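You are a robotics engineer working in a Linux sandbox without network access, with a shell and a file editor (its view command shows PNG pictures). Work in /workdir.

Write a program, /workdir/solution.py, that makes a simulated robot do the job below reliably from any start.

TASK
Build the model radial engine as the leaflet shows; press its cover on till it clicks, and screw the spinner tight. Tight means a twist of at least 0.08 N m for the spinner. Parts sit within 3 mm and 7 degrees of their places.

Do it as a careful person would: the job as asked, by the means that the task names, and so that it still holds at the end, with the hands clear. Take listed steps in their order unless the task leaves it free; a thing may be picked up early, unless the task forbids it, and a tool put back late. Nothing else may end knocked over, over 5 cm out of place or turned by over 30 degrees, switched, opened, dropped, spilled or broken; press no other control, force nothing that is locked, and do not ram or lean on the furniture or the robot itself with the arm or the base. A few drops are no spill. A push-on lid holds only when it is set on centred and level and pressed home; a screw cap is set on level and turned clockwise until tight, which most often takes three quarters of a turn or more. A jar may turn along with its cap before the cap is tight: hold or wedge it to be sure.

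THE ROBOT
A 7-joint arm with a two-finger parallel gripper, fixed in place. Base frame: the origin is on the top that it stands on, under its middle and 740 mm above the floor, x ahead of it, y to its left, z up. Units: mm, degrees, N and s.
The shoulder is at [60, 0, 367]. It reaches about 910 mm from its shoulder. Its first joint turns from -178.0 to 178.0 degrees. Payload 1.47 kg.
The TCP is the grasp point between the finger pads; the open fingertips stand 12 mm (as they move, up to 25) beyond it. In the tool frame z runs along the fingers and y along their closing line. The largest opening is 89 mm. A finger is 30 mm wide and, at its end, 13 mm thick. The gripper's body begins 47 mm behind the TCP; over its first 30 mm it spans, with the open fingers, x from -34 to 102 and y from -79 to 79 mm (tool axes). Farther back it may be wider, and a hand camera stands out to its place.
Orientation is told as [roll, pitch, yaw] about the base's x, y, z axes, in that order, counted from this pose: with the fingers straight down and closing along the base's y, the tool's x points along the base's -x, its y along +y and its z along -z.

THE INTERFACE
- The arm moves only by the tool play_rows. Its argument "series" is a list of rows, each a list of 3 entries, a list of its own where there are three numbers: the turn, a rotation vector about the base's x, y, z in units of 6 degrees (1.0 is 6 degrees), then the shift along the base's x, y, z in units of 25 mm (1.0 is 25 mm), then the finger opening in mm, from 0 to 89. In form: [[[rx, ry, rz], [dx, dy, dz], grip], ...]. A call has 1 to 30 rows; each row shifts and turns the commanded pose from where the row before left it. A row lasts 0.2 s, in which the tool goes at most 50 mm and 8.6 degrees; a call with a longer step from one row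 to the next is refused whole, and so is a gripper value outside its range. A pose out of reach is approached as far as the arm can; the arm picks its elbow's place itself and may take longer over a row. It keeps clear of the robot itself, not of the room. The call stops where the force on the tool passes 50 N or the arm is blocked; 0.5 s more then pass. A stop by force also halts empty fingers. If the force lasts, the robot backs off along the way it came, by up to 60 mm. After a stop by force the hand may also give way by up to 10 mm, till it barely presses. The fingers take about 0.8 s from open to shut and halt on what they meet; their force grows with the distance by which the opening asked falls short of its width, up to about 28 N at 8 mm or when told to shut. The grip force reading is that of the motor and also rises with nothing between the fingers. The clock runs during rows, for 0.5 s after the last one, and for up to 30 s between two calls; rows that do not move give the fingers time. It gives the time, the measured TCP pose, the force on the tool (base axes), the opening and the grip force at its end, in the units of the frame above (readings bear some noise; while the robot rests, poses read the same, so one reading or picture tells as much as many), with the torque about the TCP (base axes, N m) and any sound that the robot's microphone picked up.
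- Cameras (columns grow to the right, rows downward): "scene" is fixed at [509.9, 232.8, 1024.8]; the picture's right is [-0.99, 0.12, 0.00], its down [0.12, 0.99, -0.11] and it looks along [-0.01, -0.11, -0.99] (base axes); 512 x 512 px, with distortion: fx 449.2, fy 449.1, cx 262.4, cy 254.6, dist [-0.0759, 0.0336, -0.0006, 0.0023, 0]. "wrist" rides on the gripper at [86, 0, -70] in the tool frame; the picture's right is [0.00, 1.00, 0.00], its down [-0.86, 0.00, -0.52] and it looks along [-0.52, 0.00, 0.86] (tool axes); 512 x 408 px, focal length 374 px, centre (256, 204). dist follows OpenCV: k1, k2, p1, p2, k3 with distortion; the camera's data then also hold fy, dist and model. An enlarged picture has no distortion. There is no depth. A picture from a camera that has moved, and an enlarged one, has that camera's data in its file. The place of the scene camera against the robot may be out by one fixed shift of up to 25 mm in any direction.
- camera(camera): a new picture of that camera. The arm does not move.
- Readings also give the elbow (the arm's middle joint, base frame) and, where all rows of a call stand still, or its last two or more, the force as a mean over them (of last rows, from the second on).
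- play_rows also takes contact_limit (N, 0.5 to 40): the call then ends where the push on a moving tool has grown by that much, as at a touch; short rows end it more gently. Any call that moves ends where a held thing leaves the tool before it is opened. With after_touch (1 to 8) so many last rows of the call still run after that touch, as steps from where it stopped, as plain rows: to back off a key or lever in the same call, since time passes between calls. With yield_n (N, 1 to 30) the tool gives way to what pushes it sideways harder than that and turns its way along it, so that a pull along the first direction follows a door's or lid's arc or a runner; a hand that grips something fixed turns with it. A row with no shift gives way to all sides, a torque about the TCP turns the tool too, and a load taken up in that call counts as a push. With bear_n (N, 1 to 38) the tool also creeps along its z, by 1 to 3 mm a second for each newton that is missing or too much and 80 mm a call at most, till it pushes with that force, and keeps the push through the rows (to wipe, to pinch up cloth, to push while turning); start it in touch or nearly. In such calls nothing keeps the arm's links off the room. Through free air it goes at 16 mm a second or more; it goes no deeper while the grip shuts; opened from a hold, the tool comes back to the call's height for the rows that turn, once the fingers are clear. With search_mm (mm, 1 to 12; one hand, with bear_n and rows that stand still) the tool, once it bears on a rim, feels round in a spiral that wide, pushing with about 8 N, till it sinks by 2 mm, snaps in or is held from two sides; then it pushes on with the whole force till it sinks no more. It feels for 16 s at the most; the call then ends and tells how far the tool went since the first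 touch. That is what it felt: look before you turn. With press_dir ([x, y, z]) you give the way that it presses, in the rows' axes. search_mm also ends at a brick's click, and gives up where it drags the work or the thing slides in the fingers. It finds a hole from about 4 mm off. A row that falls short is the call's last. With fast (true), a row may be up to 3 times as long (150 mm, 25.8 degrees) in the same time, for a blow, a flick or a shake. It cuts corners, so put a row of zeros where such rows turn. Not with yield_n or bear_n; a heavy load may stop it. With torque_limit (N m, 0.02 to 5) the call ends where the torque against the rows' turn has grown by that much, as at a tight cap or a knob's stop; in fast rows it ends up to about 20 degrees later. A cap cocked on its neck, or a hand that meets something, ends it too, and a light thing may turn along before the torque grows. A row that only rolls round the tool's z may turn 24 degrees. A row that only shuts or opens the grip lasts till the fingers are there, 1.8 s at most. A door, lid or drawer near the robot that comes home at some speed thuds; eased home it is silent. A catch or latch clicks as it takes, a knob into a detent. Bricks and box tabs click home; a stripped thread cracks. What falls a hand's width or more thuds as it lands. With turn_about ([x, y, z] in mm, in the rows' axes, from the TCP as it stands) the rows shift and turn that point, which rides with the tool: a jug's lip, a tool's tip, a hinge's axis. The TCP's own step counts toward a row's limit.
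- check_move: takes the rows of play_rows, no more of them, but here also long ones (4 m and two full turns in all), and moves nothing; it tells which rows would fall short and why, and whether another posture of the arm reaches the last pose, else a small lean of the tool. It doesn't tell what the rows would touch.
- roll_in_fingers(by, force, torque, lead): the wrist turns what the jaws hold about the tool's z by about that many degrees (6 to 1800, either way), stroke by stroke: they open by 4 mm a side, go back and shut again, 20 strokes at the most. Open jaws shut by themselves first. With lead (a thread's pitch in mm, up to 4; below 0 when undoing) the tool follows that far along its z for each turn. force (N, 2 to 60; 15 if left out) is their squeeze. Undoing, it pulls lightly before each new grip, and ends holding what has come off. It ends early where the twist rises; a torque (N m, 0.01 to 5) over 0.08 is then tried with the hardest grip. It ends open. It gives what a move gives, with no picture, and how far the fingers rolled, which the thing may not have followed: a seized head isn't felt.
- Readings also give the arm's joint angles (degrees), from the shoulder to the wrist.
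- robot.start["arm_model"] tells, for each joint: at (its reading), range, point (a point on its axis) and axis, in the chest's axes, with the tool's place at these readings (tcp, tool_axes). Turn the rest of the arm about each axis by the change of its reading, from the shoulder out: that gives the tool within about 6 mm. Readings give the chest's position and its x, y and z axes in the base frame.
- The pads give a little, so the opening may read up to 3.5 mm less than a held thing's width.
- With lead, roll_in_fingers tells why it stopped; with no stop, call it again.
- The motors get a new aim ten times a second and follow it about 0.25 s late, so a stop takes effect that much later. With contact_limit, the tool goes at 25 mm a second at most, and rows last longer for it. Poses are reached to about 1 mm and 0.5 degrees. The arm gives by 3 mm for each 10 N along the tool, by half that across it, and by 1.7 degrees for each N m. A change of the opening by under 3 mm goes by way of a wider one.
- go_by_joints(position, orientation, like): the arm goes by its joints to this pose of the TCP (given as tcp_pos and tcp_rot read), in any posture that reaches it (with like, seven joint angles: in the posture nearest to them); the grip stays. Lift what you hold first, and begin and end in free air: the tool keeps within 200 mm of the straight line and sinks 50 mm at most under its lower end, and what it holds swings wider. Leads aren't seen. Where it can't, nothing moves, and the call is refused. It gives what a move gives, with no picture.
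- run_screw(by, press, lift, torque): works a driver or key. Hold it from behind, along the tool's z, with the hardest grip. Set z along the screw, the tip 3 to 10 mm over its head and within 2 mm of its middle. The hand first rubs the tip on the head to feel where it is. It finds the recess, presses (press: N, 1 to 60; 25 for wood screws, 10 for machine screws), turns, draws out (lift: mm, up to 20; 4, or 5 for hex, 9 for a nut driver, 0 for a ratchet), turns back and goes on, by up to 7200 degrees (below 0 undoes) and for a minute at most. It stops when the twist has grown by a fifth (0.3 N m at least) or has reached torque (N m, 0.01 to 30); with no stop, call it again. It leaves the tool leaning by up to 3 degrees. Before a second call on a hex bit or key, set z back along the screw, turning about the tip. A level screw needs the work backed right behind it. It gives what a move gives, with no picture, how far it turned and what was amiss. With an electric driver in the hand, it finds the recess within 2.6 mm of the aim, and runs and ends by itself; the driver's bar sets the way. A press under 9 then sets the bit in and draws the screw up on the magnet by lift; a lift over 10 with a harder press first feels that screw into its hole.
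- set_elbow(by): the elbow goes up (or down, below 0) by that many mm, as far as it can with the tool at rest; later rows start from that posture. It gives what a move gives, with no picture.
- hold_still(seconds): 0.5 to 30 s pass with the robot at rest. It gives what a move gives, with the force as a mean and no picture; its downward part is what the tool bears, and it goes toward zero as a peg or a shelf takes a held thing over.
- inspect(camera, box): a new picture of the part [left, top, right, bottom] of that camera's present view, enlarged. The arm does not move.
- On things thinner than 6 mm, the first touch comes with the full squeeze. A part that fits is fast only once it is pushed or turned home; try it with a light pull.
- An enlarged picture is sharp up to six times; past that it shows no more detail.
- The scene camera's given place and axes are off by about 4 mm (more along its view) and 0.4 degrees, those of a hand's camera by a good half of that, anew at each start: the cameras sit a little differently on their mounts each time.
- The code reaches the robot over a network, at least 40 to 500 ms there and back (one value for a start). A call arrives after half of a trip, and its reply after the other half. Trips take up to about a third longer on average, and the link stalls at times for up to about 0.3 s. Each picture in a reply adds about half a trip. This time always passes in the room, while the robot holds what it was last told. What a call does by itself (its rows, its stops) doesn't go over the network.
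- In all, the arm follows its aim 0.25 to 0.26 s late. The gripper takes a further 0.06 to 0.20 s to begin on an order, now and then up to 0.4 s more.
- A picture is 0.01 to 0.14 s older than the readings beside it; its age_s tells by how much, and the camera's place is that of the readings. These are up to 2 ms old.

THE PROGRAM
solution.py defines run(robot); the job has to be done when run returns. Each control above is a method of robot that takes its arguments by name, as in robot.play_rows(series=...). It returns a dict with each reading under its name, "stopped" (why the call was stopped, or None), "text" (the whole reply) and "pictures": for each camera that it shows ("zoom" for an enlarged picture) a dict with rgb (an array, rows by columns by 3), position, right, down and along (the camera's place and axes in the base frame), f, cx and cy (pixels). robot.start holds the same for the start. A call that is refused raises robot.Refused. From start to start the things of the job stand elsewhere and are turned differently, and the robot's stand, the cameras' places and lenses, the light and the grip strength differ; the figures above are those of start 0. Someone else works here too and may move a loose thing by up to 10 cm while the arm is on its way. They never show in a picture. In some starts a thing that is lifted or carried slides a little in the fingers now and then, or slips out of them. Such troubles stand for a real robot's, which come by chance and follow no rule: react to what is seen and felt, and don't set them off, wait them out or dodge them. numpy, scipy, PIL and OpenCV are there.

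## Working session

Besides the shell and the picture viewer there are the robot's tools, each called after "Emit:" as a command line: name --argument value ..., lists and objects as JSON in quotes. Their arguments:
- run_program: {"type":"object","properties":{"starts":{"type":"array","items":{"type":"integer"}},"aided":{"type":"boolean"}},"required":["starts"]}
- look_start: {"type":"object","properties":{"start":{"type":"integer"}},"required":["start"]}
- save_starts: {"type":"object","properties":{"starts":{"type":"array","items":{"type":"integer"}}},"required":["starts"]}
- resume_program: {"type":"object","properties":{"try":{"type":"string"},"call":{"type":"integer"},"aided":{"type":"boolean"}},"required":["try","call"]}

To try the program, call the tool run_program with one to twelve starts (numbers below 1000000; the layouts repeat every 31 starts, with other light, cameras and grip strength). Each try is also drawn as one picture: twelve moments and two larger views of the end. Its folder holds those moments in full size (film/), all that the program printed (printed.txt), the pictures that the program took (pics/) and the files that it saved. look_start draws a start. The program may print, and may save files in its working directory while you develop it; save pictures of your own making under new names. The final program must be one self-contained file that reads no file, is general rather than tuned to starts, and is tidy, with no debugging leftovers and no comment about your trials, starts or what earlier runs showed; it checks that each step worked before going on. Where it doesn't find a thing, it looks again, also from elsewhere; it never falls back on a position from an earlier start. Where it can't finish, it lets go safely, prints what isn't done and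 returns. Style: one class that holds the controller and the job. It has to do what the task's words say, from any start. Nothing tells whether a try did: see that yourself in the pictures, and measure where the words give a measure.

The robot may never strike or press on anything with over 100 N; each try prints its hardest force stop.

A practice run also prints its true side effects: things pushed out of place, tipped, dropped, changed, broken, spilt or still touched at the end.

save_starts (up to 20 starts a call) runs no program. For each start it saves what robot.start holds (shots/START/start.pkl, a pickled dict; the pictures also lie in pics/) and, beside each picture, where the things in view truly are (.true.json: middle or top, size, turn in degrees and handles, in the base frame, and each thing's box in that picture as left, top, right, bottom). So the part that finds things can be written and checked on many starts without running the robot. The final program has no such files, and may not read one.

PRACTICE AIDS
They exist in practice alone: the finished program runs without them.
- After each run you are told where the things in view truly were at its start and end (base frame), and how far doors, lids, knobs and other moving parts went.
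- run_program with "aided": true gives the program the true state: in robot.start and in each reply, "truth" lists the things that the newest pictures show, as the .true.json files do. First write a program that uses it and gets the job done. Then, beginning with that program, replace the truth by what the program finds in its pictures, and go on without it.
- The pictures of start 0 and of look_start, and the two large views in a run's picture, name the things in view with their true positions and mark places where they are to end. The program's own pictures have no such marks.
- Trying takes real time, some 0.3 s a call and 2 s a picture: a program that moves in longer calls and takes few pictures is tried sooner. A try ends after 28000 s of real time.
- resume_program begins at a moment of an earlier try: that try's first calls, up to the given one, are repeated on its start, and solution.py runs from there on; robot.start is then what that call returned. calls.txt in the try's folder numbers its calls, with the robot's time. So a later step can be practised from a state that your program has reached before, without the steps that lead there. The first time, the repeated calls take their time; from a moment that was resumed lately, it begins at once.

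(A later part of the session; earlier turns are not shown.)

```bash
cd /workdir && sed -n 1,420p solution.py
```

```text
import contextlib
import functools
import itertools
import re
from types import SimpleNamespace as Record

import cv2
import numpy as np
from scipy import ndimage
from scipy.spatial import ConvexHull, cKDTree
from scipy.spatial.transform import Rotation

# ---------------------------------------------------------------- poses (4 x 4; mm, degrees)

X, Y, Z = np.eye(3)


def unit(v):
    v = np.asarray(v, float)
    return v / np.maximum(np.linalg.norm(v, axis=-1, keepdims=True), 1e-12)


def shift(x, y=None, z=None):
    pose = np.eye(4)
    pose[:3, 3] = x if y is None else (x, y, z)
    return pose


def turn(rotvec, about=(0, 0, 0)):
    pose = np.eye(4)
    pose[:3, :3] = Rotation.from_rotvec(np.asarray(rotvec, float), degrees=True).as_matrix()
    pose[:3, 3] = about - pose[:3, :3] @ about
    return pose


def inverse(pose):
    out = np.eye(4)
    out[:3, :3] = pose[:3, :3].T
    out[:3, 3] = -pose[:3, :3].T @ pose[:3, 3]
    return out


def apply(pose, points):
    return np.asarray(points, float) @ pose[:3, :3].T + pose[:3, 3]


def rotvec_between(a, b):
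    """The turn, about the base axes, that takes pose a to pose b."""
    return Rotation.from_matrix(b[:3, :3] @ a[:3, :3].T).as_rotvec(degrees=True)


def turn_between(a, b):
    return float(np.linalg.norm(rotvec_between(a, b)))


def swing(a, b):
    """The least turn that takes direction a to direction b."""
    axis = np.cross(a, b)
    return unit(axis) * np.degrees(np.arctan2(np.linalg.norm(axis), np.dot(a, b)))


def angle(a, b):
    return float(np.degrees(np.arccos(np.clip(np.dot(unit(a), unit(b)), -1, 1))))


def wrap(degrees, period=360.0):
    return (degrees + period / 2) % period - period / 2


def heading(v):
    return float(np.degrees(np.arctan2(v[1], v[0])))


def level(degrees):
    return np.array([np.cos(np.radians(degrees)), np.sin(np.radians(degrees)), 0.0])


def distance(a, b):
    return float(np.linalg.norm(np.asarray(a, float) - b))


# ---------------------------------------------------------------- shapes


def convex(points):
    """A convex solid as (corners, outward triangles)."""
    points = np.asarray(points, float)
    hull = ConvexHull(points)
    faces = hull.simplices.copy()
    a, b, c = points[faces].transpose(1, 0, 2)
    inward = np.sum(np.cross(b - a, c - a) * hull.equations[:, :3], axis=1) < 0
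    faces[inward] = faces[inward, ::-1]
    return points, faces


def block(xs, ys, zs, bevel=0.0):
    corners = np.array(list(itertools.product(xs, ys, zs)), float)
    if not bevel:
        return convex(corners)
    inward = np.sign(corners.mean(0) - corners) * bevel
    return convex(np.vstack([corners + inward * (1 - axis) for axis in np.eye(3)]))


def loft(sections):
    """A solid through a closed run of closed sections that have the same number of corners."""
    sections = np.asarray(sections, float)
    rings, sides = sections.shape[:2]
    i, k = np.meshgrid(np.arange(rings), np.arange(sides), indexing="ij")
    a, b, c, d = (((i + di) % rings * sides + (k + dk) % sides).ravel()
                  for di, dk in ((0, 0), (0, 1), (1, 1), (1, 0)))
    return sections.reshape(-1, 3), np.vstack([np.c_[a, b, c], np.c_[a, c, d]])


def lathe(profile, sides=48):
    """A solid turned about z; its profile of (radius, z) runs up the outside and down the inside."""
    ring = np.array([level(360 * k / sides) for k in range(sides)])
    return loft([ring * max(r, 1e-3) + Z * z for r, z in profile])


def rod(start, end, radius, sides=16):
    start, end = np.asarray(start, float), np.asarray(end, float)
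    ring = apply(turn(swing(Z, unit(end - start))), [level(360 * k / sides) * radius for k in range(sides)])
    return convex(np.vstack([ring + start, ring + end]))


def moved(pose, solid):
    return apply(pose, solid[0]), solid[1]


def shape(solids, spacing=2.0, crease=28.0):
    """Triangles of the solids, and sample points on their edges with the two faces' normals."""
    triangles, points, tangents, normals = [], [], [], []
    for corners, faces in solids:
        tri = corners[faces]
        cross = np.cross(tri[:, 1] - tri[:, 0], tri[:, 2] - tri[:, 0])
        triangles.append(tri[np.linalg.norm(cross, axis=1) > 0.02])
        ends = np.sort(np.vstack([faces[:, [0, 1]], faces[:, [1, 2]], faces[:, [2, 0]]]), axis=1)
        order = np.lexsort(ends.T)
        pairs = unit(cross)[order % len(faces)].reshape(-1, 2, 3)
        for (a, b), pair in zip(corners[ends[order][::2]], pairs):
            length = distance(a, b)
            if length > 0.2 and pair[0] @ pair[1] < 0.9999:
                n = int(length / spacing + 0.83) or 1
                points += [a + (b - a) * (k + 0.5) / n for k in range(n)]
                tangents += [(b - a) / length] * n
                normals += [pair] * n
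    normals = np.array(normals)
    sharp = np.sum(normals[:, 0] * normals[:, 1], axis=1) < np.cos(np.radians(crease))
    return Record(triangles=np.vstack(triangles), points=np.array(points), tangents=np.array(tangents),
                  normals=normals, sharp=sharp)


def joined(placed):
    """One shape out of several (pose, shape) pairs."""
    return Record(triangles=np.vstack([apply(pose, m.triangles) for pose, m in placed]),
                  points=np.vstack([apply(pose, m.points) for pose, m in placed]),
                  tangents=np.vstack([m.tangents @ pose[:3, :3].T for pose, m in placed]),
                  normals=np.vstack([m.normals @ pose[:3, :3].T for pose, m in placed]),
                  sharp=np.concatenate([m.sharp for _, m in placed]))


# ---------------------------------------------------------------- the kit
# The engine's frame lies on the mat under the shaft; its x points through the slot that faces the leaflet.

MAT_TOP = 10.0
MAT_X, MAT_Y = (-134.7, 176.2), (-298.0, 298.3)
PLINTH_TOP, SLOT_FLOOR, CASE_TOP, SHAFT_TOP = 16.0, 34.0, 56.0, 116.0
COVER_TOP, PIN_TOP, PIN_CIRCLE = 65.5, 77.9, 17.6
ORDER = (["exhaust ring"] + ["cylinder"] * 7 + ["cover", "ignition ring"] + ["small gear"] * 3
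         + ["large gear", "housing", "propeller", "hub plate", "spinner"])
SEAT_HEIGHT = {"exhaust ring": PLINTH_TOP, "cylinder": 35.1, "cover": CASE_TOP, "ignition ring": 58.1, "small gear": COVER_TOP,
               "large gear": COVER_TOP, "housing": COVER_TOP, "propeller": 88.7, "hub plate": 99.6, "spinner": 103.7}
REVERSIBLE = ("exhaust ring", "propeller", "hub plate", "large gear", "small gear")
ENTRY_HEIGHT = {"exhaust ring": CASE_TOP, "cylinder": CASE_TOP, "ignition ring": COVER_TOP, "small gear": PIN_TOP}


def crankcase_solids():
    slope = np.tan(np.pi / 7)
    sevenths = [turn(Z * 360 * k / 7) for k in range(7)]
    core = ((23.0, SLOT_FLOOR), (23.0, CASE_TOP - 1.3), (21.85, CASE_TOP))
    posts = [convex([(x, side * y, z) for z, b in ((SLOT_FLOOR, 0), (CASE_TOP - 1.25, 0), (CASE_TOP - 0.25, 1.2))
                     for x, y in ((27 + b, 6.4 + b), (33, 6.4 + b), (33, 33 * slope), (27 + b, (27 + b) * slope))])
             for side in (1, -1)]
    return [block((-54.6, 54.6), (-54.6, 54.6), (6.5, PLINTH_TOP)),
            lathe([(0, PLINTH_TOP), (36.6, PLINTH_TOP), (36.6, SLOT_FLOOR), (0, SLOT_FLOOR)]),
            convex([apply(t, (r, r * slope, z)) for t in sevenths for r, z in core]),
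            lathe([(0, CASE_TOP), (4, CASE_TOP), (4, SHAFT_TOP - 1), (3, SHAFT_TOP), (0, SHAFT_TOP)], 24),
            *[moved(t, post) for t in sevenths for post in posts]]


def cylinder_solids():
    """Its x runs from the T-shaped foot to the rocker boxes, which are on top."""
    foot = convex([(x, side * (9 - b), z) for x in (-27, -23.8) for side in (1, -1) for z, b in ((0, 1), (1, 0), (19.2, 0))])
    solids = [foot, block((-23.8, -16.8), (-6, 6), (3.8, 15.7)), block((-16.8, -14.5), (-10.95, 10.95), (0, 19.3)),
              rod((-14.5, 0, 10), (9.7, 0, 10), 9.95, 24), rod((9.7, 0, 10), (18.6, 0, 10), 9.95, 24)]
    for side in (1, -1):
        solids += [block((19.8, 27.4), (side * 2.0, side * 9.5), (10.2, 21.2), 1.0),
                   rod((-14.5, side * 4.0, 20.2), (19.8, side * 6.2, 20.2), 0.7, 6)]
    return solids


def propeller_solids():
    stations = [(11, 0.01, 0), (11, 5.9, -0.3), (30, 9.2, 2.9), (62, 11.2, 2.5), (92, 7.2, 1.1), (100, 3, 0.5), (100, 0.01, 0)]
    blade = loft([[(x, w, 5.8 + rise), (x, 0, 5.8 + w / 9), (x, -w, 5.8 - rise), (x, 0, 5.8 - w / 9)]
                  for x, w, rise in stations])
    return [tube(4.4, 11.95, 10.9), blade, moved(turn(Z * 180), blade)]


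def tube(bore, radius, height, sides=48):
    return lathe([(bore, 0), (radius, 0), (radius, height), (bore, height)], sides)


def gear(bore, radius):
    """Its faces show the teeth's mean radius, its flanks their tips."""
    return lathe([(bore, 0), (radius, 0), (radius + 0.7, 1.6), (radius + 0.7, 8.4), (radius, 10), (bore, 10)], 36)


def kit_part(name, solids, period, cue, match, tilt, rests=(), crease=28.0, raised=0.0):
    """period: the turn about z after which the part looks the same (0 for a round one); cue: how it shows;
    match: the least that its edges match a picture of it; tilt: how far it may lean on the mat's edge;
    rests: turns to its other ways of lying; raised: the height of the rails that it comes on."""
    corners = np.vstack([solid[0] for solid in solids])
    radius = np.linalg.norm(corners[:, :2], axis=1).max()
    spacing = np.clip(radius / 18, 1.0, 2.0)
    middle, foot = Z * corners[:, 2].max() / 2, np.abs(corners[corners[:, 2] < 0.5, 1]).max()
    model = shape(solids, spacing, crease)
    return Record(name=name, period=period, cue=cue, match=match, tilt=tilt, raised=raised, radius=radius, middle=middle,
                  cell=np.clip(radius / 25, 0.7, 1.2),
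                  topple=0.6 * np.degrees(np.arctan2(foot, middle[2])), rests=[np.eye(4)] + [turn(rest) for rest in rests],
                  turns=np.array([turn(Z * yaw) for yaw in range(0, 360, period or 15)]),
                  model=model, rough=shape(solids, 2 * spacing, crease), grasps=grasps_of(name, model))


def build_kit():
    exhaust = [tube(37.7, 45.85, 11.7, 64)] + [block((s * 42, s * 68.1), (-7, 7), (0, 11.6), 2.3) for s in (1, -1)]
    ignition = [lathe([(30.5, 0), (38, 0), (38, 8.2), (33.6, 8.2), (33.6, 1.1), (30.5, 1.1)], 64)]
    ignition += [block((s * 36.3, s * 54), (-6.5, 6.5), (0, 11.3), 1.1) for s in (1, -1)]
    cover = [lathe([(4.4, 0), (35.5, 0), (35.5, 2.1), (29.85, 2.1), (29.85, 9.5), (4.4, 9.5)], 64)]
    pin = lathe([(0, 9.5), (2.55, 9.5), (2.55, 21.1), (1.8, 21.9), (0, 21.9)], 16)
    cover += [moved(shift(level(120 * k) * PIN_CIRCLE), pin) for k in range(3)]
    housing = lathe([(4.35, 0), (29.4, 0), (29.4, 13.8), (26.5, 17.7), (22.6, 19.7), (13, 22), (4.35, 23.2)], 64)
    spinner = lathe([(0, 0), (12.85, 0), (13.1, 13.2), (10, 21.6), (4.2, 27), (0, 27.1)])
    parts = [kit_part("exhaust ring", exhaust, 180, "warm", 0.3, 12),
             kit_part("ignition ring", ignition, 180, "warm", 0.3, 16),
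             kit_part("propeller", propeller_solids(), 180, "warm", 0.4, 8),
             kit_part("housing", [housing], 0, "blue", 0.25, 20, crease=40),
             kit_part("spinner", [spinner], 0, "red", 0.3, 40, [Y * 90], crease=60),
             kit_part("cover", cover, 120, "pale", 0.3, 16),
             kit_part("cylinder", cylinder_solids(), 360, "busy", 0.22, 36, [X * 90, X * -90]),
             kit_part("hub plate", [tube(4.6, 12.9, 4.1)], 0, "solid", 0.4, 24, raised=7.0),
             kit_part("large gear", [gear(4.4, 9.15)], 0, "solid", 0.3, 60, [Y * 90]),
             kit_part("small gear", [gear(2.86, 6.76)], 0, "busy", 0.3, 60, [Y * 90])]
    return {part.name: part for part in parts}


MAT = shape([block(MAT_X, MAT_Y, (-MAT_TOP, 0))], 5.0)
FRAME = shape([block((-62, 62), (-62, 62), (0, 6.5))], 5.0)
RAILS = shape([block((127, 143), (-4, 16), (0, 5))], 5.0)
WALL_X, LEAFLET_HALF, LEAFLET_TOP = 485.0, 214.0, 240.0
WALL = shape([block((WALL_X - 15, 1500), (-1000, 1000), (0, 1500))], 500.0)
LEAFLET = shape([block((x, x + 6), (-LEAFLET_HALF, LEAFLET_HALF), (0, x + 8)) for x in np.arange(0, LEAFLET_TOP, 6)], 50.0)


# ---------------------------------------------------------------- fitting shapes to pictures

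UPRIGHT = np.diag([0, 0, 1e4, 1e4, 1e4, 0])
FINE = (0.8, 0.4, 0.2, 0.15)  # the stages of a fit that starts near its end


def make_view(picture, error=np.zeros(6), hiding=None):
    """A picture with its camera; error is the camera's shift and turn on its mount, hiding the fingers."""
    axes = np.array([picture["right"], picture["down"], picture["along"]], float)
    u, _, vt = np.linalg.svd(axes)
    axes = u @ vt
    tone = np.sqrt(np.asarray(picture["rgb"], np.float32) + 8) * 16
    return Record(picture=picture, rgb=np.asarray(picture["rgb"], np.uint8), hiding=hiding,
                  tone=cv2.GaussianBlur(tone, (0, 0), 0.8), f=float(picture["f"]),
                  centre=np.array([picture["cx"], picture["cy"]], float) - 0.5,
                  eye=picture["position"] + error[:3] @ axes, axes=turn(error[3:])[:3, :3] @ axes)


def screened(view, placed):
    """The view, in which these (pose, shape) pairs may hide things too."""
    hiding = np.vstack([view.hiding] + [apply(pose, model.triangles) for pose, model in placed])
    return Record(**{**vars(view), "hiding": hiding})


def project(view, points):
    local = (points - view.eye) @ view.axes.T
    return local[..., :2] / np.maximum(local[..., 2:], 1.0) * view.f + view.centre


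def pixels(image, uv):
    uv = np.asarray(uv, np.float32)
    return cv2.remap(image, uv[..., 0], uv[..., 1], cv2.INTER_LINEAR, borderMode=cv2.BORDER_REPLICATE)


def hidden(eye, points, triangles, slack=0.4):
    """Which points lie behind one of the triangles, seen from eye."""
    a, b, c = (triangles - eye).transpose(1, 0, 2)
    normal = np.cross(b - a, c - a)
    depth = np.sum(normal * a, axis=1)
    front = depth < 0
    a, b, c = a[front], b[front], c[front]
    rays = (points - eye).astype(np.float32)
    hit = rays @ np.cross(a, b).T.astype(np.float32) <= 0
    hit &= rays @ np.cross(b, c).T.astype(np.float32) <= 0
    hit &= rays @ np.cross(c, a).T.astype(np.float32) <= 0
    i, j = np.nonzero(hit)
    facing = np.minimum(np.sum(rays[i] * normal[front][j], axis=1), -1e-9)
    ahead = (1 - depth[front][j] / facing) * np.linalg.norm(rays[i], axis=1) > slack
    return np.bincount(i[ahead], minlength=len(points)) > 0


def outline(model, eye, exact=True):
    """Indices of the edge samples that show from eye, which is given in the model's frame."""
    facing = np.einsum("nij,nj->ni", model.normals, unit(eye - model.points))
    rim = facing[:, 0] * facing[:, 1] < 0
    index = np.nonzero(np.where(model.sharp, facing.max(1) > 0.03, rim))[0]
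    return index[~hidden(eye, model.points[index], model.triangles)] if exact else index


def find_edges(model, pose, view, reach):
    """For each edge sample in sight: the steps of colour within reach (mm) across its edge."""
    index = outline(model, apply(inverse(pose), view.eye))
    points = apply(pose, model.points[index])
    uv = project(view, points)
    along = project(view, points + 0.1 * model.tangents[index] @ pose[:3, :3].T) - uv
    scale = view.f / distance(pose[:3, 3], view.eye)
    keep = np.all((uv > 3) & (uv < np.array(view.rgb.shape[1::-1]) - 4), axis=1)
    keep &= np.linalg.norm(along, axis=1) > 0.02 * scale
    if view.hiding is not None and keep.any():
        keep &= ~hidden(view.eye, points, view.hiding)
    if keep.sum() < 5:
        return None
    index, uv, along = index[keep], uv[keep], unit(along[keep])
    across = along[:, ::-1] * (1, -1)
    steps = np.arange(-np.ceil(reach * scale) - 3, np.ceil(reach * scale) + 4)
    probes = uv[:, None] + steps[:, None] * across[:, None]
    strip = np.array([pixels(view.tone, probes + k * along[:, None]) for k in (-2, 0, 2)])
    slope = np.linalg.norm(strip.mean(0)[:, 2:] - strip.mean(0)[:, :-2], axis=2) / 2
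    skew = np.linalg.norm(strip[2] - strip[0], axis=2)[:, 1:-1] / 4
    left, mid, right = slope[:, :-2], slope[:, 1:-1], slope[:, 2:]
    strength = mid ** 2 / (mid ** 2 + 36 + 12 * skew[:, 1:-1] ** 2) * ((mid > left) & (mid >= right))
    offsets = steps[2:-2] + np.clip((left - right) / np.minimum(2 * (left + right - 2 * mid), -1e-6), -0.5, 0.5)
    best = np.argsort(-strength, axis=1)[:, :8]
    return Record(points=model.points[index], uv=uv, across=across, scale=scale,
                  offsets=np.take_along_axis(offsets, best, 1), strength=np.take_along_axis(strength, best, 1))


def edge_terms(edges, pose, view, sigma):
    """Misses (mm), weights, world points and the misses' gradients for one view's edges."""
    points = apply(pose, edges.points)
    now = np.sum((project(view, points) - edges.uv) * edges.across, axis=1)
    gaps = (edges.offsets - now[:, None]) / edges.scale
    sigma = max(sigma, 0.7 / edges.scale)
    pull = edges.strength * np.exp(-0.5 * (gaps / sigma) ** 2)
    miss = np.sum(pull ** 2 * gaps, axis=1) / (np.sum(pull ** 2, axis=1) + 1e-12)
    local = (points - view.eye) @ view.axes.T
    gradient = np.c_[edges.across, -np.sum(edges.across * local[:, :2], axis=1) / local[:, 2]]
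    gradient *= view.f / edges.scale / local[:, 2:]
    return miss, pull.max(1), points, gradient @ view.axes


def nudged(pose, step):
    return shift(step[:3]) @ turn(step[3:], pose[:3, 3]) @ pose


def fit(model, pose, views, sigmas=(1.2, 0.6, 0.3, 0.15), prior=None):
    """Pull a pose onto the pictures' edges. prior: (pose, 6 x 6 information). Gives pose and match (0 to 1)."""
    match = 0.0
    for sigma in sigmas:
        seen = [(e, v) for v in views if (e := find_edges(model, pose, v, 3 * sigma)) is not None]
        if not seen:
            return pose, 0.0
        for _ in range(5):
            miss, weight, points, gradient = map(np.concatenate, zip(*[edge_terms(e, pose, v, sigma) for e, v in seen]))
            rows = np.c_[gradient, np.radians(np.cross(points - pose[:3, 3], gradient))]
            trust = weight / (4 * sigma) ** 2
            lhs, rhs = rows.T @ (rows * trust[:, None]) + np.diag([0.02] * 3 + [0.01] * 3), rows.T @ (trust * miss)
            if prior is not None:
                lhs += prior[1]
                rhs += prior[1] @ np.r_[prior[0][:3, 3] - pose[:3, 3], rotvec_between(pose, prior[0])]
            pose = nudged(pose, 1.3 * np.linalg.solve(lhs, rhs))
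        match = float(weight.mean())
    return pose, match


def best_of(fits):
    return max(fits, key=lambda entry: entry[1])


def evidence(model, pose, views):
    """How many of the shape's edge samples the pictures bear out; unlike the match, it does not grow by hiding some."""
    return sum(edge_terms(e, pose, v, 0.15)[1].sum() for v in views if (e := find_edges(model, pose, v, 0.5)) is not None)


def rough_mounting(model, pose, centre, pictures):
    """An upright model's pose and the camera's shift on its mount, from where each picture alone shows the model."""
    rows, places = [np.c_[np.zeros((3, 2)), 0.1 * np.eye(3)]], [np.zeros(3)]
    for view in map(make_view, pictures):
        seen, match = fit(model, search(model, [pose], [view], centre, 12, 0.7)[0], [view], prior=(pose, UPRIGHT))
        ray = centre - view.eye
        rows.append(match * np.c_[np.eye(2), (np.outer(ray / ray[2], Z) - np.eye(3))[:2] @ view.axes.T])
        places.append(match * (seen - pose)[:2, 3])
    answer = np.linalg.lstsq(np.vstack(rows), np.concatenate(places), rcond=None)[0]
    return shift(*answer[:2], 0) @ pose, np.r_[answer[2:], 0, 0, 0]


def calibrate(model, pose, error, pictures, sigmas=(0.8, 0.4, 0.2, 0.12)):
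    """Fit an upright model at a known height together with the hand camera's mounting error."""
    free = [0, 1, 5, 6, 7, 8, 9, 10, 11]
    belief = np.r_[np.zeros(6), np.full(3, 1 / 3.0 ** 2), np.full(3, 1 / 0.25 ** 2)]
    for sigma in sigmas:
        edges = [find_edges(model, pose, make_view(p, error), 3 * sigma) for p in pictures]
        for _ in range(5):
            lhs, rhs, weights = np.diag(belief + 1e-3), -belief * np.r_[np.zeros(6), error], []
            for seen, picture in zip(edges, pictures):
                if seen is None:
                    continue
```

```bash
cd /workdir && cat src/d_hand.py src/f_grasp.py
```

```text
# ---------------------------------------------------------------- the arm, the hand and the room they need

SHOULDER = np.array([60.0, 0.0, 367.0])
FINGERS_DOWN = np.diag([-1.0, 1.0, -1.0, 1.0])
STAND_X, STAND_Y, STAND_Z, PEDESTAL = (-127.0, 157.0), (-127.0, 227.0), (53.0, 107.0), 138.0
STAND = shape([block(STAND_X, STAND_Y, STAND_Z), rod(0 * Z, STAND_Z[0] * Z, PEDESTAL - 12, 24)], 50.0)
ELBOW_RADIUS, ELBOW_SWING, FOLDED = 75.0, 275.0, 172.0  # an arm that is folded further may swing its elbow out
FULL_OPENING, RELEASE, LIFT = 89.0, 5.0, 14.0


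def pose_of(position, orientation):
    pose = shift(position)
    pose[:3, :3] = Rotation.from_euler("xyz", orientation, degrees=True).as_matrix()
    return pose @ FINGERS_DOWN


def camera_pose(picture):
    view = make_view({**picture, "rgb": np.zeros((2, 2, 3))})
    pose = shift(view.eye)
    pose[:3, :3] = view.axes.T
    return pose


def polar(hands):
    """Radius, bearing and height round the first joint; sideways and inward lean; spin (180: camera outward)."""
    offset, x, z = hands[..., :3, 3] - SHOULDER, hands[..., :3, 0], hands[..., :3, 2]
    bearing = np.arctan2(offset[..., 1], offset[..., 0])
    lean, way = np.degrees(np.arccos(np.clip(-z[..., 2], -1, 1))), np.arctan2(z[..., 1], z[..., 0]) - bearing
    back = -x - (z - Z) * x[..., 2:] / np.maximum(1 - z[..., 2:], 1e-6)
    spin = np.degrees(np.arctan2(back[..., 1], back[..., 0]) - bearing) % 360
    return np.stack([np.hypot(offset[..., 0], offset[..., 1]), np.degrees(bearing), hands[..., 2, 3],
                     lean * np.sin(way), -lean * np.cos(way), spin], -1)


def from_polar(q):
    place = SHOULDER * (1, 1, 0) + level(q[1]) * q[0] + Z * q[2]
    return shift(place) @ turn(Z * q[1]) @ turn((q[3], q[4], 0)) @ turn(Z * q[5]) @ FINGERS_DOWN


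def wrist_of(hands):
    """The wrist's centre, which lies off the tool's axis in the plane of the arm."""
    z = hands[..., :3, 2]
    flange = hands[..., :3, 3] - 247 * z
    return flange - 76 * unit(np.cross(z, np.cross(Z, flange - SHOULDER)))


def unfolding(hands):
    """How near the wrist comes to the shoulder, in these poses or on the way up from them."""
    return np.linalg.norm(np.maximum(wrist_of(hands) - SHOULDER, (-np.inf, -np.inf, 0)), axis=-1)


def strain(hands):
    """How awkward poses are for the arm; infinite where they are out of reach."""
    _, bearing, _, sideways, inward, spin = np.moveaxis(polar(hands), -1, 0)
    wrist = wrist_of(hands) - SHOULDER
    stretch = np.linalg.norm(wrist, axis=-1)
    ahead = wrist[..., 0] * np.cos(np.radians(bearing)) + wrist[..., 1] * np.sin(np.radians(bearing))
    spare = 168 - abs(spin - 180) - abs(sideways) * np.interp(stretch, (200, 450), (1.6, 0.4))
    cost = (np.maximum(np.maximum(stretch - 590, 210 - stretch), 0) / 25 + np.maximum(40 - spare, 0) / 25
            + abs(spin - 180) / 400 + (sideways / 20) ** 2 + (inward / 45) ** 2)
    return np.where((140 < stretch) & (stretch < 642) & (ahead > 90) & (spare > 0) & (abs(sideways) < 48), cost, np.inf)


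def resembles(hands, others, tolerance):
    """Which of the poses are about the same as one of the others."""
    marks = spread(np.reshape(others, (-1, 4, 4)), 50 * np.eye(3))
    return (np.abs(spread(hands, 50 * np.eye(3))[..., None, :, :] - marks).max((-1, -2)) < tolerance).any(-1)


def arm_of(start):
    """The arm's joint axes and its hand in the base frame, at known readings of the joints."""
    model, chest = start["arm_model"], np.array(start["chest position"])
    hand = shift(chest + model["tcp"])
    hand[:3, :3] = np.array(model["tool_axes"]).T
    return Record(at=np.array(model["at"]), points=chest + model["point"], axes=unit(model["axis"]), hand=hand)


def elbow_path(arm, joints, hands):
    """Where the elbow and the bend of the forearm go while the hand follows the poses with the least motion of the joints."""
    turns, path = np.array(joints) - arm.at, []
    for hand in np.repeat(hands, 2, axis=0):
        links = np.array(list(itertools.accumulate(map(turn, arm.axes * turns[:, None], arm.points), np.matmul)))
        points, axes = spread(links, arm.points[:, None])[:, 0], np.einsum("nij,nj->ni", links[:, :3, :3], arm.axes)
        now = links[-1] @ arm.hand
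        jacobian = np.vstack([np.cross(axes, now[:3, 3] - points).T / 1000, axes.T])
        miss = np.r_[np.degrees((hand - now)[:3, 3] / 1000), rotvec_between(now, hand)]
        turns = turns + jacobian.T @ np.linalg.solve(jacobian @ jacobian.T + 1e-5 * np.eye(6), miss)
        path += [points[3], points[4] - 342.5 * axes[4]]


def fingertip(opening):
    """How far the fingertips stand beyond the TCP; the fingers swing on a linkage."""
    return 25.4 - 50.5 + np.sqrt(50.5 ** 2 - (opening / 2 - 10) ** 2)


def skin(xs, ys, zs, spacing):
    """Points on the faces of a box."""
    axes = [np.linspace(a, b, int(abs(b - a) / spacing) + 2) for a, b in (xs, ys, zs)]
    grid = np.stack(np.meshgrid(*axes, indexing="ij"), -1)
    outer = np.ones(grid.shape[:3], bool)
    outer[1:-1, 1:-1, 1:-1] = False
    return grid[outer]


@functools.lru_cache(maxsize=None)
def hand_points(width, opening):
    """The room that the hand takes while it shuts from opening to width, in the tool's frame; fingertips first."""
    tip = max(fingertip(width), fingertip(opening))
    half = np.vstack([skin((-15, 15), (width / 2 + 1, opening / 2 + 13), (tip - 9, tip), 4),
                      skin((-15, 15), (width / 2 + 1, opening / 2 + 14), (tip - 38, tip - 14), 7),
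                      skin((-15, 15), (width / 2, opening / 2 + 34), (tip - 44, tip - 40), 7),
                      skin((-15, 15), (opening / 2, opening / 2 + 42), (-50, tip - 46), 8),
                      skin((-9, 9), (50, 81), (-90, -45), 9), skin((-29, 29), (0, 52), (-55, -47), 8),
                      skin((-36, 36), (0, 52), (-150, -77), 16), skin((-57, -32), (0, 25), (-120, -80), 9),
                      skin((36, 80), (0, 7), (-125, -88), 9),
                      apply(shift(86, 0, -70) @ turn(Y * -31), skin((-19, 15), (0, 17), (-28, 2), 7))])
    half = half[np.argsort(-half[:, 2], kind="stable")]
    rings = [level(a) * r + Z * z for a in range(0, 360, 30) for r, z in ((52, -165), (45, -200), (45, -240), (45, -290))]
    return np.vstack([np.stack([half, half * (1, -1, 1)], 1).reshape(-1, 3), rings]).astype(np.float32)


def finger_faces(hand, opening):
    """Triangles round both fingers, a little oversize: what they hide from the camera."""
    tip = fingertip(opening) + 0.6
    fingers = [block((-15.8, 15.8), (s * (opening / 2 - 0.4), s * (opening / 2 + 30)), (-47, tip)) for s in (1, -1)]
    return apply(hand, np.vstack([corners[faces] for corners, faces in fingers]))


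def height_map(placed):
    """The heights of some (pose, shape) pairs, in cells of 1 mm round the base."""
    heights = np.zeros((2000, 2000), np.float32)
    triangles = np.vstack([apply(pose, model.triangles) for pose, model in placed])
    triangles = triangles[np.cross(triangles[:, 1] - triangles[:, 0], triangles[:, 2] - triangles[:, 0])[:, 2] > 0.01]
    for corners in triangles[np.argsort(triangles[:, :, 2].max(1))]:
        cv2.fillConvexPoly(heights, np.rint((corners[:, :2] + 1000) * 8).astype(np.int32), float(corners[:, 2].max()), shift=3)
    return heights


def widened(heights, by):
    return cv2.dilate(heights, cv2.getStructuringElement(cv2.MORPH_ELLIPSE, (2 * by + 1,) * 2))


def height_under(heights, points):
    cells = np.clip(points[..., :2] + 1000.5, 0, 1999).astype(np.int32)
    return heights[cells[..., 1], cells[..., 0]]


def clearance(heights, points, overhang=False):
    """The least height of the points over the map and the robot's stand, whose plate overhangs its foot."""
    x, y, z = np.moveaxis(points, -1, 0)
    stand = (x > STAND_X[0]) & (x < STAND_X[1]) & (y > STAND_Y[0]) & (y < STAND_Y[1])
    if overhang:
        stand &= (z > STAND_Z[0] + np.maximum(x + 4 - STAND_X[1], 0)) | (x * x + y * y < PEDESTAL ** 2)
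    return np.min(z - np.maximum(height_under(heights, points), stand * np.float32(STAND_Z[1])), axis=-1)


def spread(poses, points):
    """The points as each of the poses carries them."""
    poses = np.asarray(poses, np.float32)
    return np.asarray(points, np.float32) @ np.swapaxes(poses[..., :3, :3], -1, -2) + poses[..., None, :3, 3]


def hand_clearance(heights, hands, points, overhang=False):
    """The clearance of the points that the hand carries and of the wrist's underside, for each pose."""
    underside = np.array([level(a) * r - Z * d for a in range(0, 360, 30) for r, d in ((25, 62), (50, 55), (75, 30))])
    wrist = wrist_of(hands)[..., None, :] + underside
    return np.minimum(clearance(heights, spread(hands, points), overhang), clearance(heights, wrist))


def line(start, end, step, turn_step=7.0):
    """Poses along the straight way from start (left out) to end."""
    spin = rotvec_between(start, end)
    count = int(max(distance(start[:3, 3], end[:3, 3]) / step, np.linalg.norm(spin) / turn_step)) + 1
    return [nudged(start, np.r_[end[:3, 3] - start[:3, 3], spin] * (k + 1) / count) for k in range(count)]
# ---------------------------------------------------------------- choosing grasps


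def pinch(centre, yaws, width, depths, cost=0.0, offsets=(0, -5, 5, -9, 9), roll=0):
    """Ways to pinch a part at centre, along its y turned by each yaw. depths: how far the fingertips may reach past
    centre, best first; offsets: where centre may lie across the pads."""
    return [Record(frame=shift(centre) @ turn(Z * yaw) @ turn(X * roll), width=width, depths=depths, offsets=offsets, cost=cost)
            for yaw in yaws]


def pinches_of(name):
    """The pinches of a part, leaving out those that its symmetry repeats."""
    both = (0, 180)

    def wall(outside, height, width, depths, offsets=(0,)):
        return [p for a in range(0, 180, 15)
                for p in pinch(level(a) * (outside - width / 2) + Z * height, (a - 90, a + 90), width, depths, 1.0, offsets)]

    def toothed(width):
        faces = [p for roll in (90, -90) for p in pinch(Z * 5, (0,), 10.0, (width / 2 - 2, 2), 1.0, roll=roll)]
        return pinch(Z * 5, (0,), width, (3.3, 1.8, 0.7, -0.4), offsets=(0, -5, 5, -9, 9, -12, 12)) + faces

    if name == "exhaust ring":
        return (pinch((57, 0, 6), both, 14.0, (4.3, 2.8, 1.3), 0.0, (-6, 6, -9, 9, 0)) + wall(45.85, 6, 11.3, (4.3, 2.8, 1.3))
                + wall(45.85, 7, 9.8, (4, 2.5), (-11, 11, -12.5, 12.5)))
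    if name == "ignition ring":
        return (pinch(Z * 4, range(-50, 51, 10), 76.0, (2.6, 1.4, 0.4), offsets=(0, -5, 5, -9, 9, -12, 12))
                + pinch((47, 0, 6), both, 13.0, (4.3, 2.8, 1.3), 0.8, (-8, 8, -11, 11)) + wall(38, 4.5, 9.2, (2.6, 1.4))
                + wall(38, 5.5, 5.6, (3, 2), (-12, 12, -13, 13)))
    if name == "cylinder":
        barrel = [p for yaw, cost in ((0, 0.0), (180, 0.4))
                  for p in pinch((5, 0, 10), (yaw,), 19.9, (7, 5.5, 4, 2.5), cost, (0, -3, 3, -7, 7))]
        return (barrel + pinch((16, 0, 11), both, 19.9, (5, 2.5), 2.0, (-9, 9))
                + pinch((-15.6, 0, 13), both, 21.9, (8, 5), 3.0, (0, -6, 6, -10, 10))
                + pinch((0.2, 0, 13), (90, 270), 54.4, (10, 7, 4, 1), 1.0, (0, -4, 4, -8, 8))
                + [p for y in (-6, 6) for p in pinch((0.2, y, 15), (90, 270), 54.4, (6, 3), 2.5, (-9, 9, -11.5, 11.5))]
                + [p for roll in (90, -90) for p in pinch((5, 0, 10.5), both, 21.0, (7, 4, 2), 1.5, (0, -5, 5, -9, 9), roll)])
    if name == "cover":
        return (pinch(Z * 6, range(0, 120, 15), 59.7, (2.7, 1.5, 0.3))
                + pinch((PIN_CIRCLE, 0, 17), range(0, 360, 30), 5.1, (5, 3), 2.0, (0, -9, 9)))
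    if name == "housing":
        return pinch(Z * 7, (0,), 58.8, (4.5, 3, 1.5, 0))
    if name == "propeller":
        blade = [p for x in (45, 58) for p in pinch((x, 0, 5.8), both, 22.2, (4.5, 3.2), x / 20, (0,))]
        return pinch(Z * 5.5, (0, -12, 12), 23.9, (3.8, 2.3, 0.8)) + blade
    if name == "hub plate":
        return pinch(Z * 2, (0,), 25.8, (2.4,)) + pinch(Z * 2, (0,), 25.8, (1.2,), 0.8)
    if name == "spinner":
        return pinch(Z * 7, (0,), 25.9, (5.3, 3.8, 2.3, -1), offsets=(0, -5, 5, -9, 9, -12, 12))
    return toothed(14.1 if name == "small gear" else 18.9)


def grasps_of(name, model):
    """A part's grasps in which the fingers meet it only at the pinch: the hand's pose in the part's frame, the width
    between the pads, a cost, and whether the grasp is firm enough for building the part in."""
    found = []
    pitches = np.array([turn(Y * pitch) @ FINGERS_DOWN for pitch in range(0, 360, 10)])
    for way in pinches_of(name):
        for (rank, depth), (order, offset) in itertools.product(enumerate(way.depths), enumerate(way.offsets)):
            poses = way.frame @ pitches @ shift(-offset, 0, depth - fingertip(way.width))
            x, y, z = np.moveaxis(spread(np.linalg.inv(poses), model.points), -1, 0)
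            fouling = (abs(x) < 16) & (z < fingertip(way.width) + 0.8) & (abs(abs(y) - way.width / 2 - 9.7) < 9.2)
            fouling |= (abs(x) < 30) & (z < -44)
            cost = way.cost + 0.25 * rank + 0.3 * ((order + 1) // 2)
            found += [(pose, way.width, cost, way.cost < 2) for pose in poses[~fouling.any(1)]]
    poses, widths, costs, firm = map(np.array, zip(*found))
    return Record(poses=poses, widths=widths, costs=costs, firm=firm)


def margin_maps(heights):
    return [widened(heights, by) for by in (1, 3, 6)]


def squeeze_cost(maps, hands, width, gap, overhang=False):
    """How hemmed in the hand is, with its fingers opened by gap; infinite where it would touch something."""
    points = hand_points(round(width), round(min(width + gap, FULL_OPENING)))
    cost = np.where(clearance(maps[0], spread(hands, points[:240]), overhang) < 0.7, np.inf, 0.0)
    for heights, extra in zip(maps, (np.inf, 1.2, 0.3)):
        open_ = np.nonzero(cost < np.inf)[0]
        cost[open_] += np.where(hand_clearance(heights, hands[open_], points, overhang) < 0.7, extra, 0.0)
    return cost


def can_approach(part, pose, pick, room):
    """Gives the pick a place where the hand waits before it goes in along its fingers: clear of the robot's stand,
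    also with the part. False if there is none."""
    shutting = hand_points(round(pick.width), round(pick.opening))
    points = np.vstack([shutting, apply(inverse(pick.hand) @ pose, part.rough.points)]) if pick.grasp is not None else shutting
    body = apply(pose, part.rough.points)
    on_engine = body[:, 2].min() > MAT_TOP + 9
    lifts = (max(LIFT, 4 + np.max(height_under(room.rest[1], body) - body[:, 2])),) if on_engine else (LIFT, 6, 2)
    for back, pick.lift in itertools.product((45, 70, 95, 120, 30), lifts):
        pick.hover = shift(Z * pick.lift) @ pick.hand @ shift(-Z * back)
        way = np.array(line(pick.hand @ shift(-Z * 8), pick.hover, 10) + [shift(Z * pick.lift) @ pick.hand])
        if (room.strain(way).max() < np.inf and hand_clearance(room.all[2], pick.hover, points) > 3
                and hand_clearance(room.rest[0], way, shutting, True).min() > 0):
            return True
    return False


def picks(part, pose, room):
    """The grasps that the arm can take on a lying part, about cheapest first."""
    grasps = part.grasps
    hands = (pose @ part.turns[:, None] @ grasps.poses).reshape(-1, 4, 4)
    index = np.nonzero((hands[:, 2, 2] < -0.4) & (abs(hands[:, 2, 1]) < 0.6))[0]
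    least = grasps.costs[index % len(grasps.costs)] + room.strain(hands[index])
    order = np.argsort(least)[:np.isfinite(least).sum()]
    for first in range(0, len(order), 60):
        batch, bound = index[order[first:first + 60]], least[order[first:first + 60]]
        styles, found = batch % len(grasps.costs), []
        for width in np.unique(grasps.widths[styles]):
            same = np.nonzero(grasps.widths[styles] == width)[0]
            squeeze = np.array([squeeze_cost(room.rest, hands[batch[same]], width, gap, True) + extra
                                for gap, extra in ((11, 0), (6, 0.6), (3.5, 1.5))])
            found += [Record(style=styles[k], grasp=grasps.poses[styles[k]], hand=hands[batch[k]], width=width, least=bound[0],
                             opening=min(width + (11, 6, 3.5)[costs.argmin()], FULL_OPENING), cost=bound[k] + costs.min())
                      for k, costs in zip(same, squeeze.T) if costs.min() < np.inf]
        yield from sorted(found, key=lambda pick: pick.cost)


def best_berth(berths, costs, pick, room, bound=np.inf):
    """The best of these poses for letting go of a part that is held as in pick, if it costs less than bound."""
    hands, best = berths @ pick.grasp, (bound, None)
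    least = costs + room.strain(hands) + np.where(strain(shift(Z * 70) @ hands) < np.inf, 0, np.inf)
    order = np.argsort(least)
    for first in range(0, len(order), 24):
        batch = order[first:first + 24]
        batch = batch[least[batch] < best[0]]
        if not len(batch):
            break
        total = least[batch] + squeeze_cost(room.rest, hands[batch], pick.width, RELEASE)
        if total.min() < best[0]:
            best = (total.min(), berths[batch[total.argmin()]])
    return best if best[1] is not None else (np.inf, None)


def direct_plans(part, pose, seats, room):
    """Ways to take a lying part straight to one of its seats, the best first."""
    plans = []
    for pick in picks(part, pose, room) if pose[2, 2] > 0.3 else ():
        plans.sort(key=lambda plan: plan.cost)
        while plans and plans[0].cost <= pick.least + 0.2:
            yield plans.pop(0)
        if not part.grasps.firm[pick.style]:
            continue
        if pick.style not in room.seating:
            room.seating[pick.style] = best_berth(seats.poses, seats.costs, pick, room)
        cost, seat = room.seating[pick.style]
        if seat is not None:
            plans.append(Record(pick=pick, berth=seat, action="seat", cost=pick.cost + 2 * cost))
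    yield from sorted(plans, key=lambda plan: plan.cost)


def free_spots(part, heights, mat):
    """A few well separated places on the mat with most room round them, at an easy reach."""
    cells = apply(mat, PLAN[::4, ::4])
    room = 4 * ndimage.distance_transform_edt(height_under(heights, cells) < MAT_TOP + 1)
    reach = np.linalg.norm((cells - SHOULDER)[..., :2], axis=2)
    score = np.minimum(room - part.radius, 45) - 0.15 * np.maximum(abs(reach - 480) - 120, 0)
    score[(room < 12) | (off_mat(PLAN[::4, ::4]) > -min(part.radius, 35) - 15)] = -np.inf
    found = []
    while len(found) < 5 and score.max() > -np.inf:
        found.append(cells[np.unravel_index(score.argmax(), score.shape)])
        score[np.linalg.norm(cells - found[-1], axis=2) < 70] = -np.inf
    return found


def staging_poses(part, rest, room, mat):
    """Poses (with a cost) in which a part lies on the mat in the way of rest, clear of everything."""
    lying = shift(-apply(rest, part.middle)) @ rest
    lying = shift(-Z * apply(lying, part.model.points)[:, 2].min()) @ lying
    places = free_spots(part, room.rest[0], mat)
    poses = np.array([shift(place) @ turn(Z * yaw) @ lying for place in places for yaw in range(0, 360, 15)]).reshape(-1, 4, 4)
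    free = clearance(room.rest[2], spread(poses, part.rough.points)) > -0.5
    return poses[free], np.repeat(np.arange(len(places)) * 0.15, 24)[free]


def lyings_of(part, pose, room, mat):
    """The ways of lying on the mat that a part can be turned to from pose: (rest, its lean, poses, costs)."""
    leans, most = [(rest, angle(rest[:3, 2], Z)) for rest in part.rests], min(angle(pose[:3, 2], Z) + 40, 100)
    return [(rest, lean, *staging_poses(part, rest, room, mat)) for rest, lean in leans if lean < most]


def set_downs(part, pick, lyings, room, bound=np.inf):
    """Ways to set a held part down in the open. It may be let go tilted as long as it falls the right way."""
    axis = pick.grasp[:3, 1]
    for rest, lean, poses, costs in lyings:
        if abs((rest[:3, :3] @ axis)[2]) > 0.15 or not len(poses):
            continue
        for tilt in np.arange(-3, 4) / 3 * (part.topple if lean < 1 or part.period else 10):
            tilted = turn(axis * tilt, part.middle)
            if (rest @ tilted @ pick.grasp)[2, 2] < -0.4:
                rise = apply(rest, part.model.points)[:, 2].min() - apply(rest @ tilted, part.model.points)[:, 2].min()
                extra = pick.cost + 3 + lean / 15 + (tilt / 20) ** 2 + max(rise - 12, 0)
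                cost, berth = best_berth(shift(Z * rise) @ poses @ tilted, costs + extra, pick, room, bound)
                if berth is not None:
                    bound, settled = min(bound, cost + 0.5), shift(-Z * rise) @ berth @ inverse(tilted)
                    yield Record(pick=pick, berth=berth, action="stage", cost=cost, settled=settled)


def staging_plans(part, pose, seats, room, mat):
    """Ways to move a part into the open and nearer to upright, rated with the grasp that can follow."""
    lyings, plans, tried, bound = lyings_of(part, pose, room, mat), [], set(), np.inf
    for pick in picks(part, pose, room):
        if pick.least + 3 > bound:
            break
        if pick.style not in tried and can_approach(part, pose, pick, room):
            tried.add(pick.style)
            plans += set_downs(part, pick, lyings, room, bound)
            bound = min([plan.cost + (0.5 if len(tried) > 8 else 3) for plan in plans] + [np.inf])
    plans = sorted(plans, key=lambda plan: plan.cost)
    for rank, plan in enumerate(plans):
        sequel = next(direct_plans(part, plan.settled, seats, room), None) if rank < 6 else None
        plan.cost += 6 if sequel is None else min(sequel.cost, 6)
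    return plans


def plans_for(part, pose, seats, room, mat):
    """Ways to handle a lying part, the best first: straight to a seat, or by way of a better place on the mat."""
    direct = (plan for plan in direct_plans(part, pose, seats, room) if can_approach(part, pose, plan.pick, room))
    plan = next(direct, None)
    while plan is not None and plan.cost < 4:
        yield plan
        plan = next(direct, None)
    late = [plan] + list(itertools.islice(direct, 8)) if plan is not None else []
    yield from sorted(late + staging_plans(part, pose, seats, room, mat), key=lambda entry: entry.cost)


def skewed_plans(part, pose, seats, room, mat):
    """Ways to take a part askew, so that it turns as the fingers close, and to set it down in the open."""
    for skew in (12, -12, 24, -24, 36, -36):
        for plan in staging_plans(part, turn(Z * skew, apply(pose, part.middle)) @ pose, seats, room, mat):
            pick = plan.pick
            x, y, z = apply(inverse(pick.hand) @ pose, part.model.points).T
            pick.opening = 5 + 2 * np.max(abs(y[(abs(x) < 17) & (z < fingertip(pick.width))]), initial=pick.width / 2)
            squeeze = squeeze_cost(room.rest, pick.hand[None], pick.width, pick.opening - pick.width, True)
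            if pick.opening < FULL_OPENING and squeeze < np.inf:
                yield plan


def pushes(part, pose, room, mat):
    """Level moves that would bring a part to where it can be taken, the best first."""
    points, middle = apply(pose, part.rough.points), apply(pose, part.middle)
    climbs = off_mat(apply(inverse(mat), points)).min() < -2
    sliding = np.maximum(points, (-np.inf, -np.inf, MAT_TOP * climbs))
    moves = []
    for length, way in itertools.product((30, 55, 80), range(0, 360, 30)):
        step = level(way) * length
        if (clearance(room.rest[1], sliding + np.linspace(step / 5, step, 12)[:, None], True).min() > -1.5
                and off_mat(apply(inverse(mat), middle + step)) < max(off_mat(apply(inverse(mat), middle)) + 3, -12)):
            pick = next(picks(part, shift(step + Z * 3 * climbs) @ pose, room), None)
            moves += [(pick.cost + length / 40, step)] if pick is not None else []
    return [step for _, step in sorted(moves, key=lambda move: move[0])]


def push_plans(part, pose, seats, room, mat):
    """Ways to push a part, with the fingers set down behind it, to where it can be taken. A push beside its middle
    turns it as well."""
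    middle, alone = apply(pose, part.middle), widened(height_map([(pose, part.model)]), 1)
    steps, backs = pushes(part, pose, room, mat)[:5] + [X * 55], np.arange(part.radius + 50, -8, -1.5)
    for (opening, aside), step in itertools.product(((0, 0), (30, 0), (0, 0.4), (0, -0.4), (0, 0.8), (0, -0.8)), steps):
        fingers, beside = hand_points(opening, opening), middle + np.cross(Z, unit(step)) * aside * part.radius
        hands = np.array([shift(*beside[:2], height) @ turn(Z * (heading(step) + way)) @ turn(Y * lean) @ FINGERS_DOWN
                          @ shift(15 * np.sign(lean), 0, -fingertip(opening))
                          for height in (2.5, MAT_TOP + 2) for way in (0, 20, -20, 180, 160, 200)
                          for lean in range(-60, 61, 5)])
        efforts = room.strain(shift(step / 2) @ hands)
        for hand in hands[np.argsort(efforts)[:np.isfinite(efforts).sum()]]:
            passing = apply(hand, fingers[:400]) - backs[:, None, None] * unit(step)
            gaps = np.min(passing[..., 2] - height_under(alone, passing), axis=1)
            touch = np.argmax(gaps < 0.5)
            pick = Record(hand=shift(-backs[touch - 1] * unit(step)) @ hand, width=opening, opening=opening, grasp=None)
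            if touch < 1 or gaps[touch:touch + 7].min() > -3.5 or hand_clearance(room.rest[1], pick.hand, fingers, True) < 1:
                continue
            way = np.array(line(pick.hand, shift(step) @ pick.hand, 8))
            if (room.strain(way).max() < np.inf and hand_clearance(room.rest[1], way, fingers, True).min() > 1
                    and can_approach(part, pose, pick, Record(all=room.all, rest=room.all, strain=room.strain))):
                yield Record(pick=pick, action="push", step=step)
                break
```

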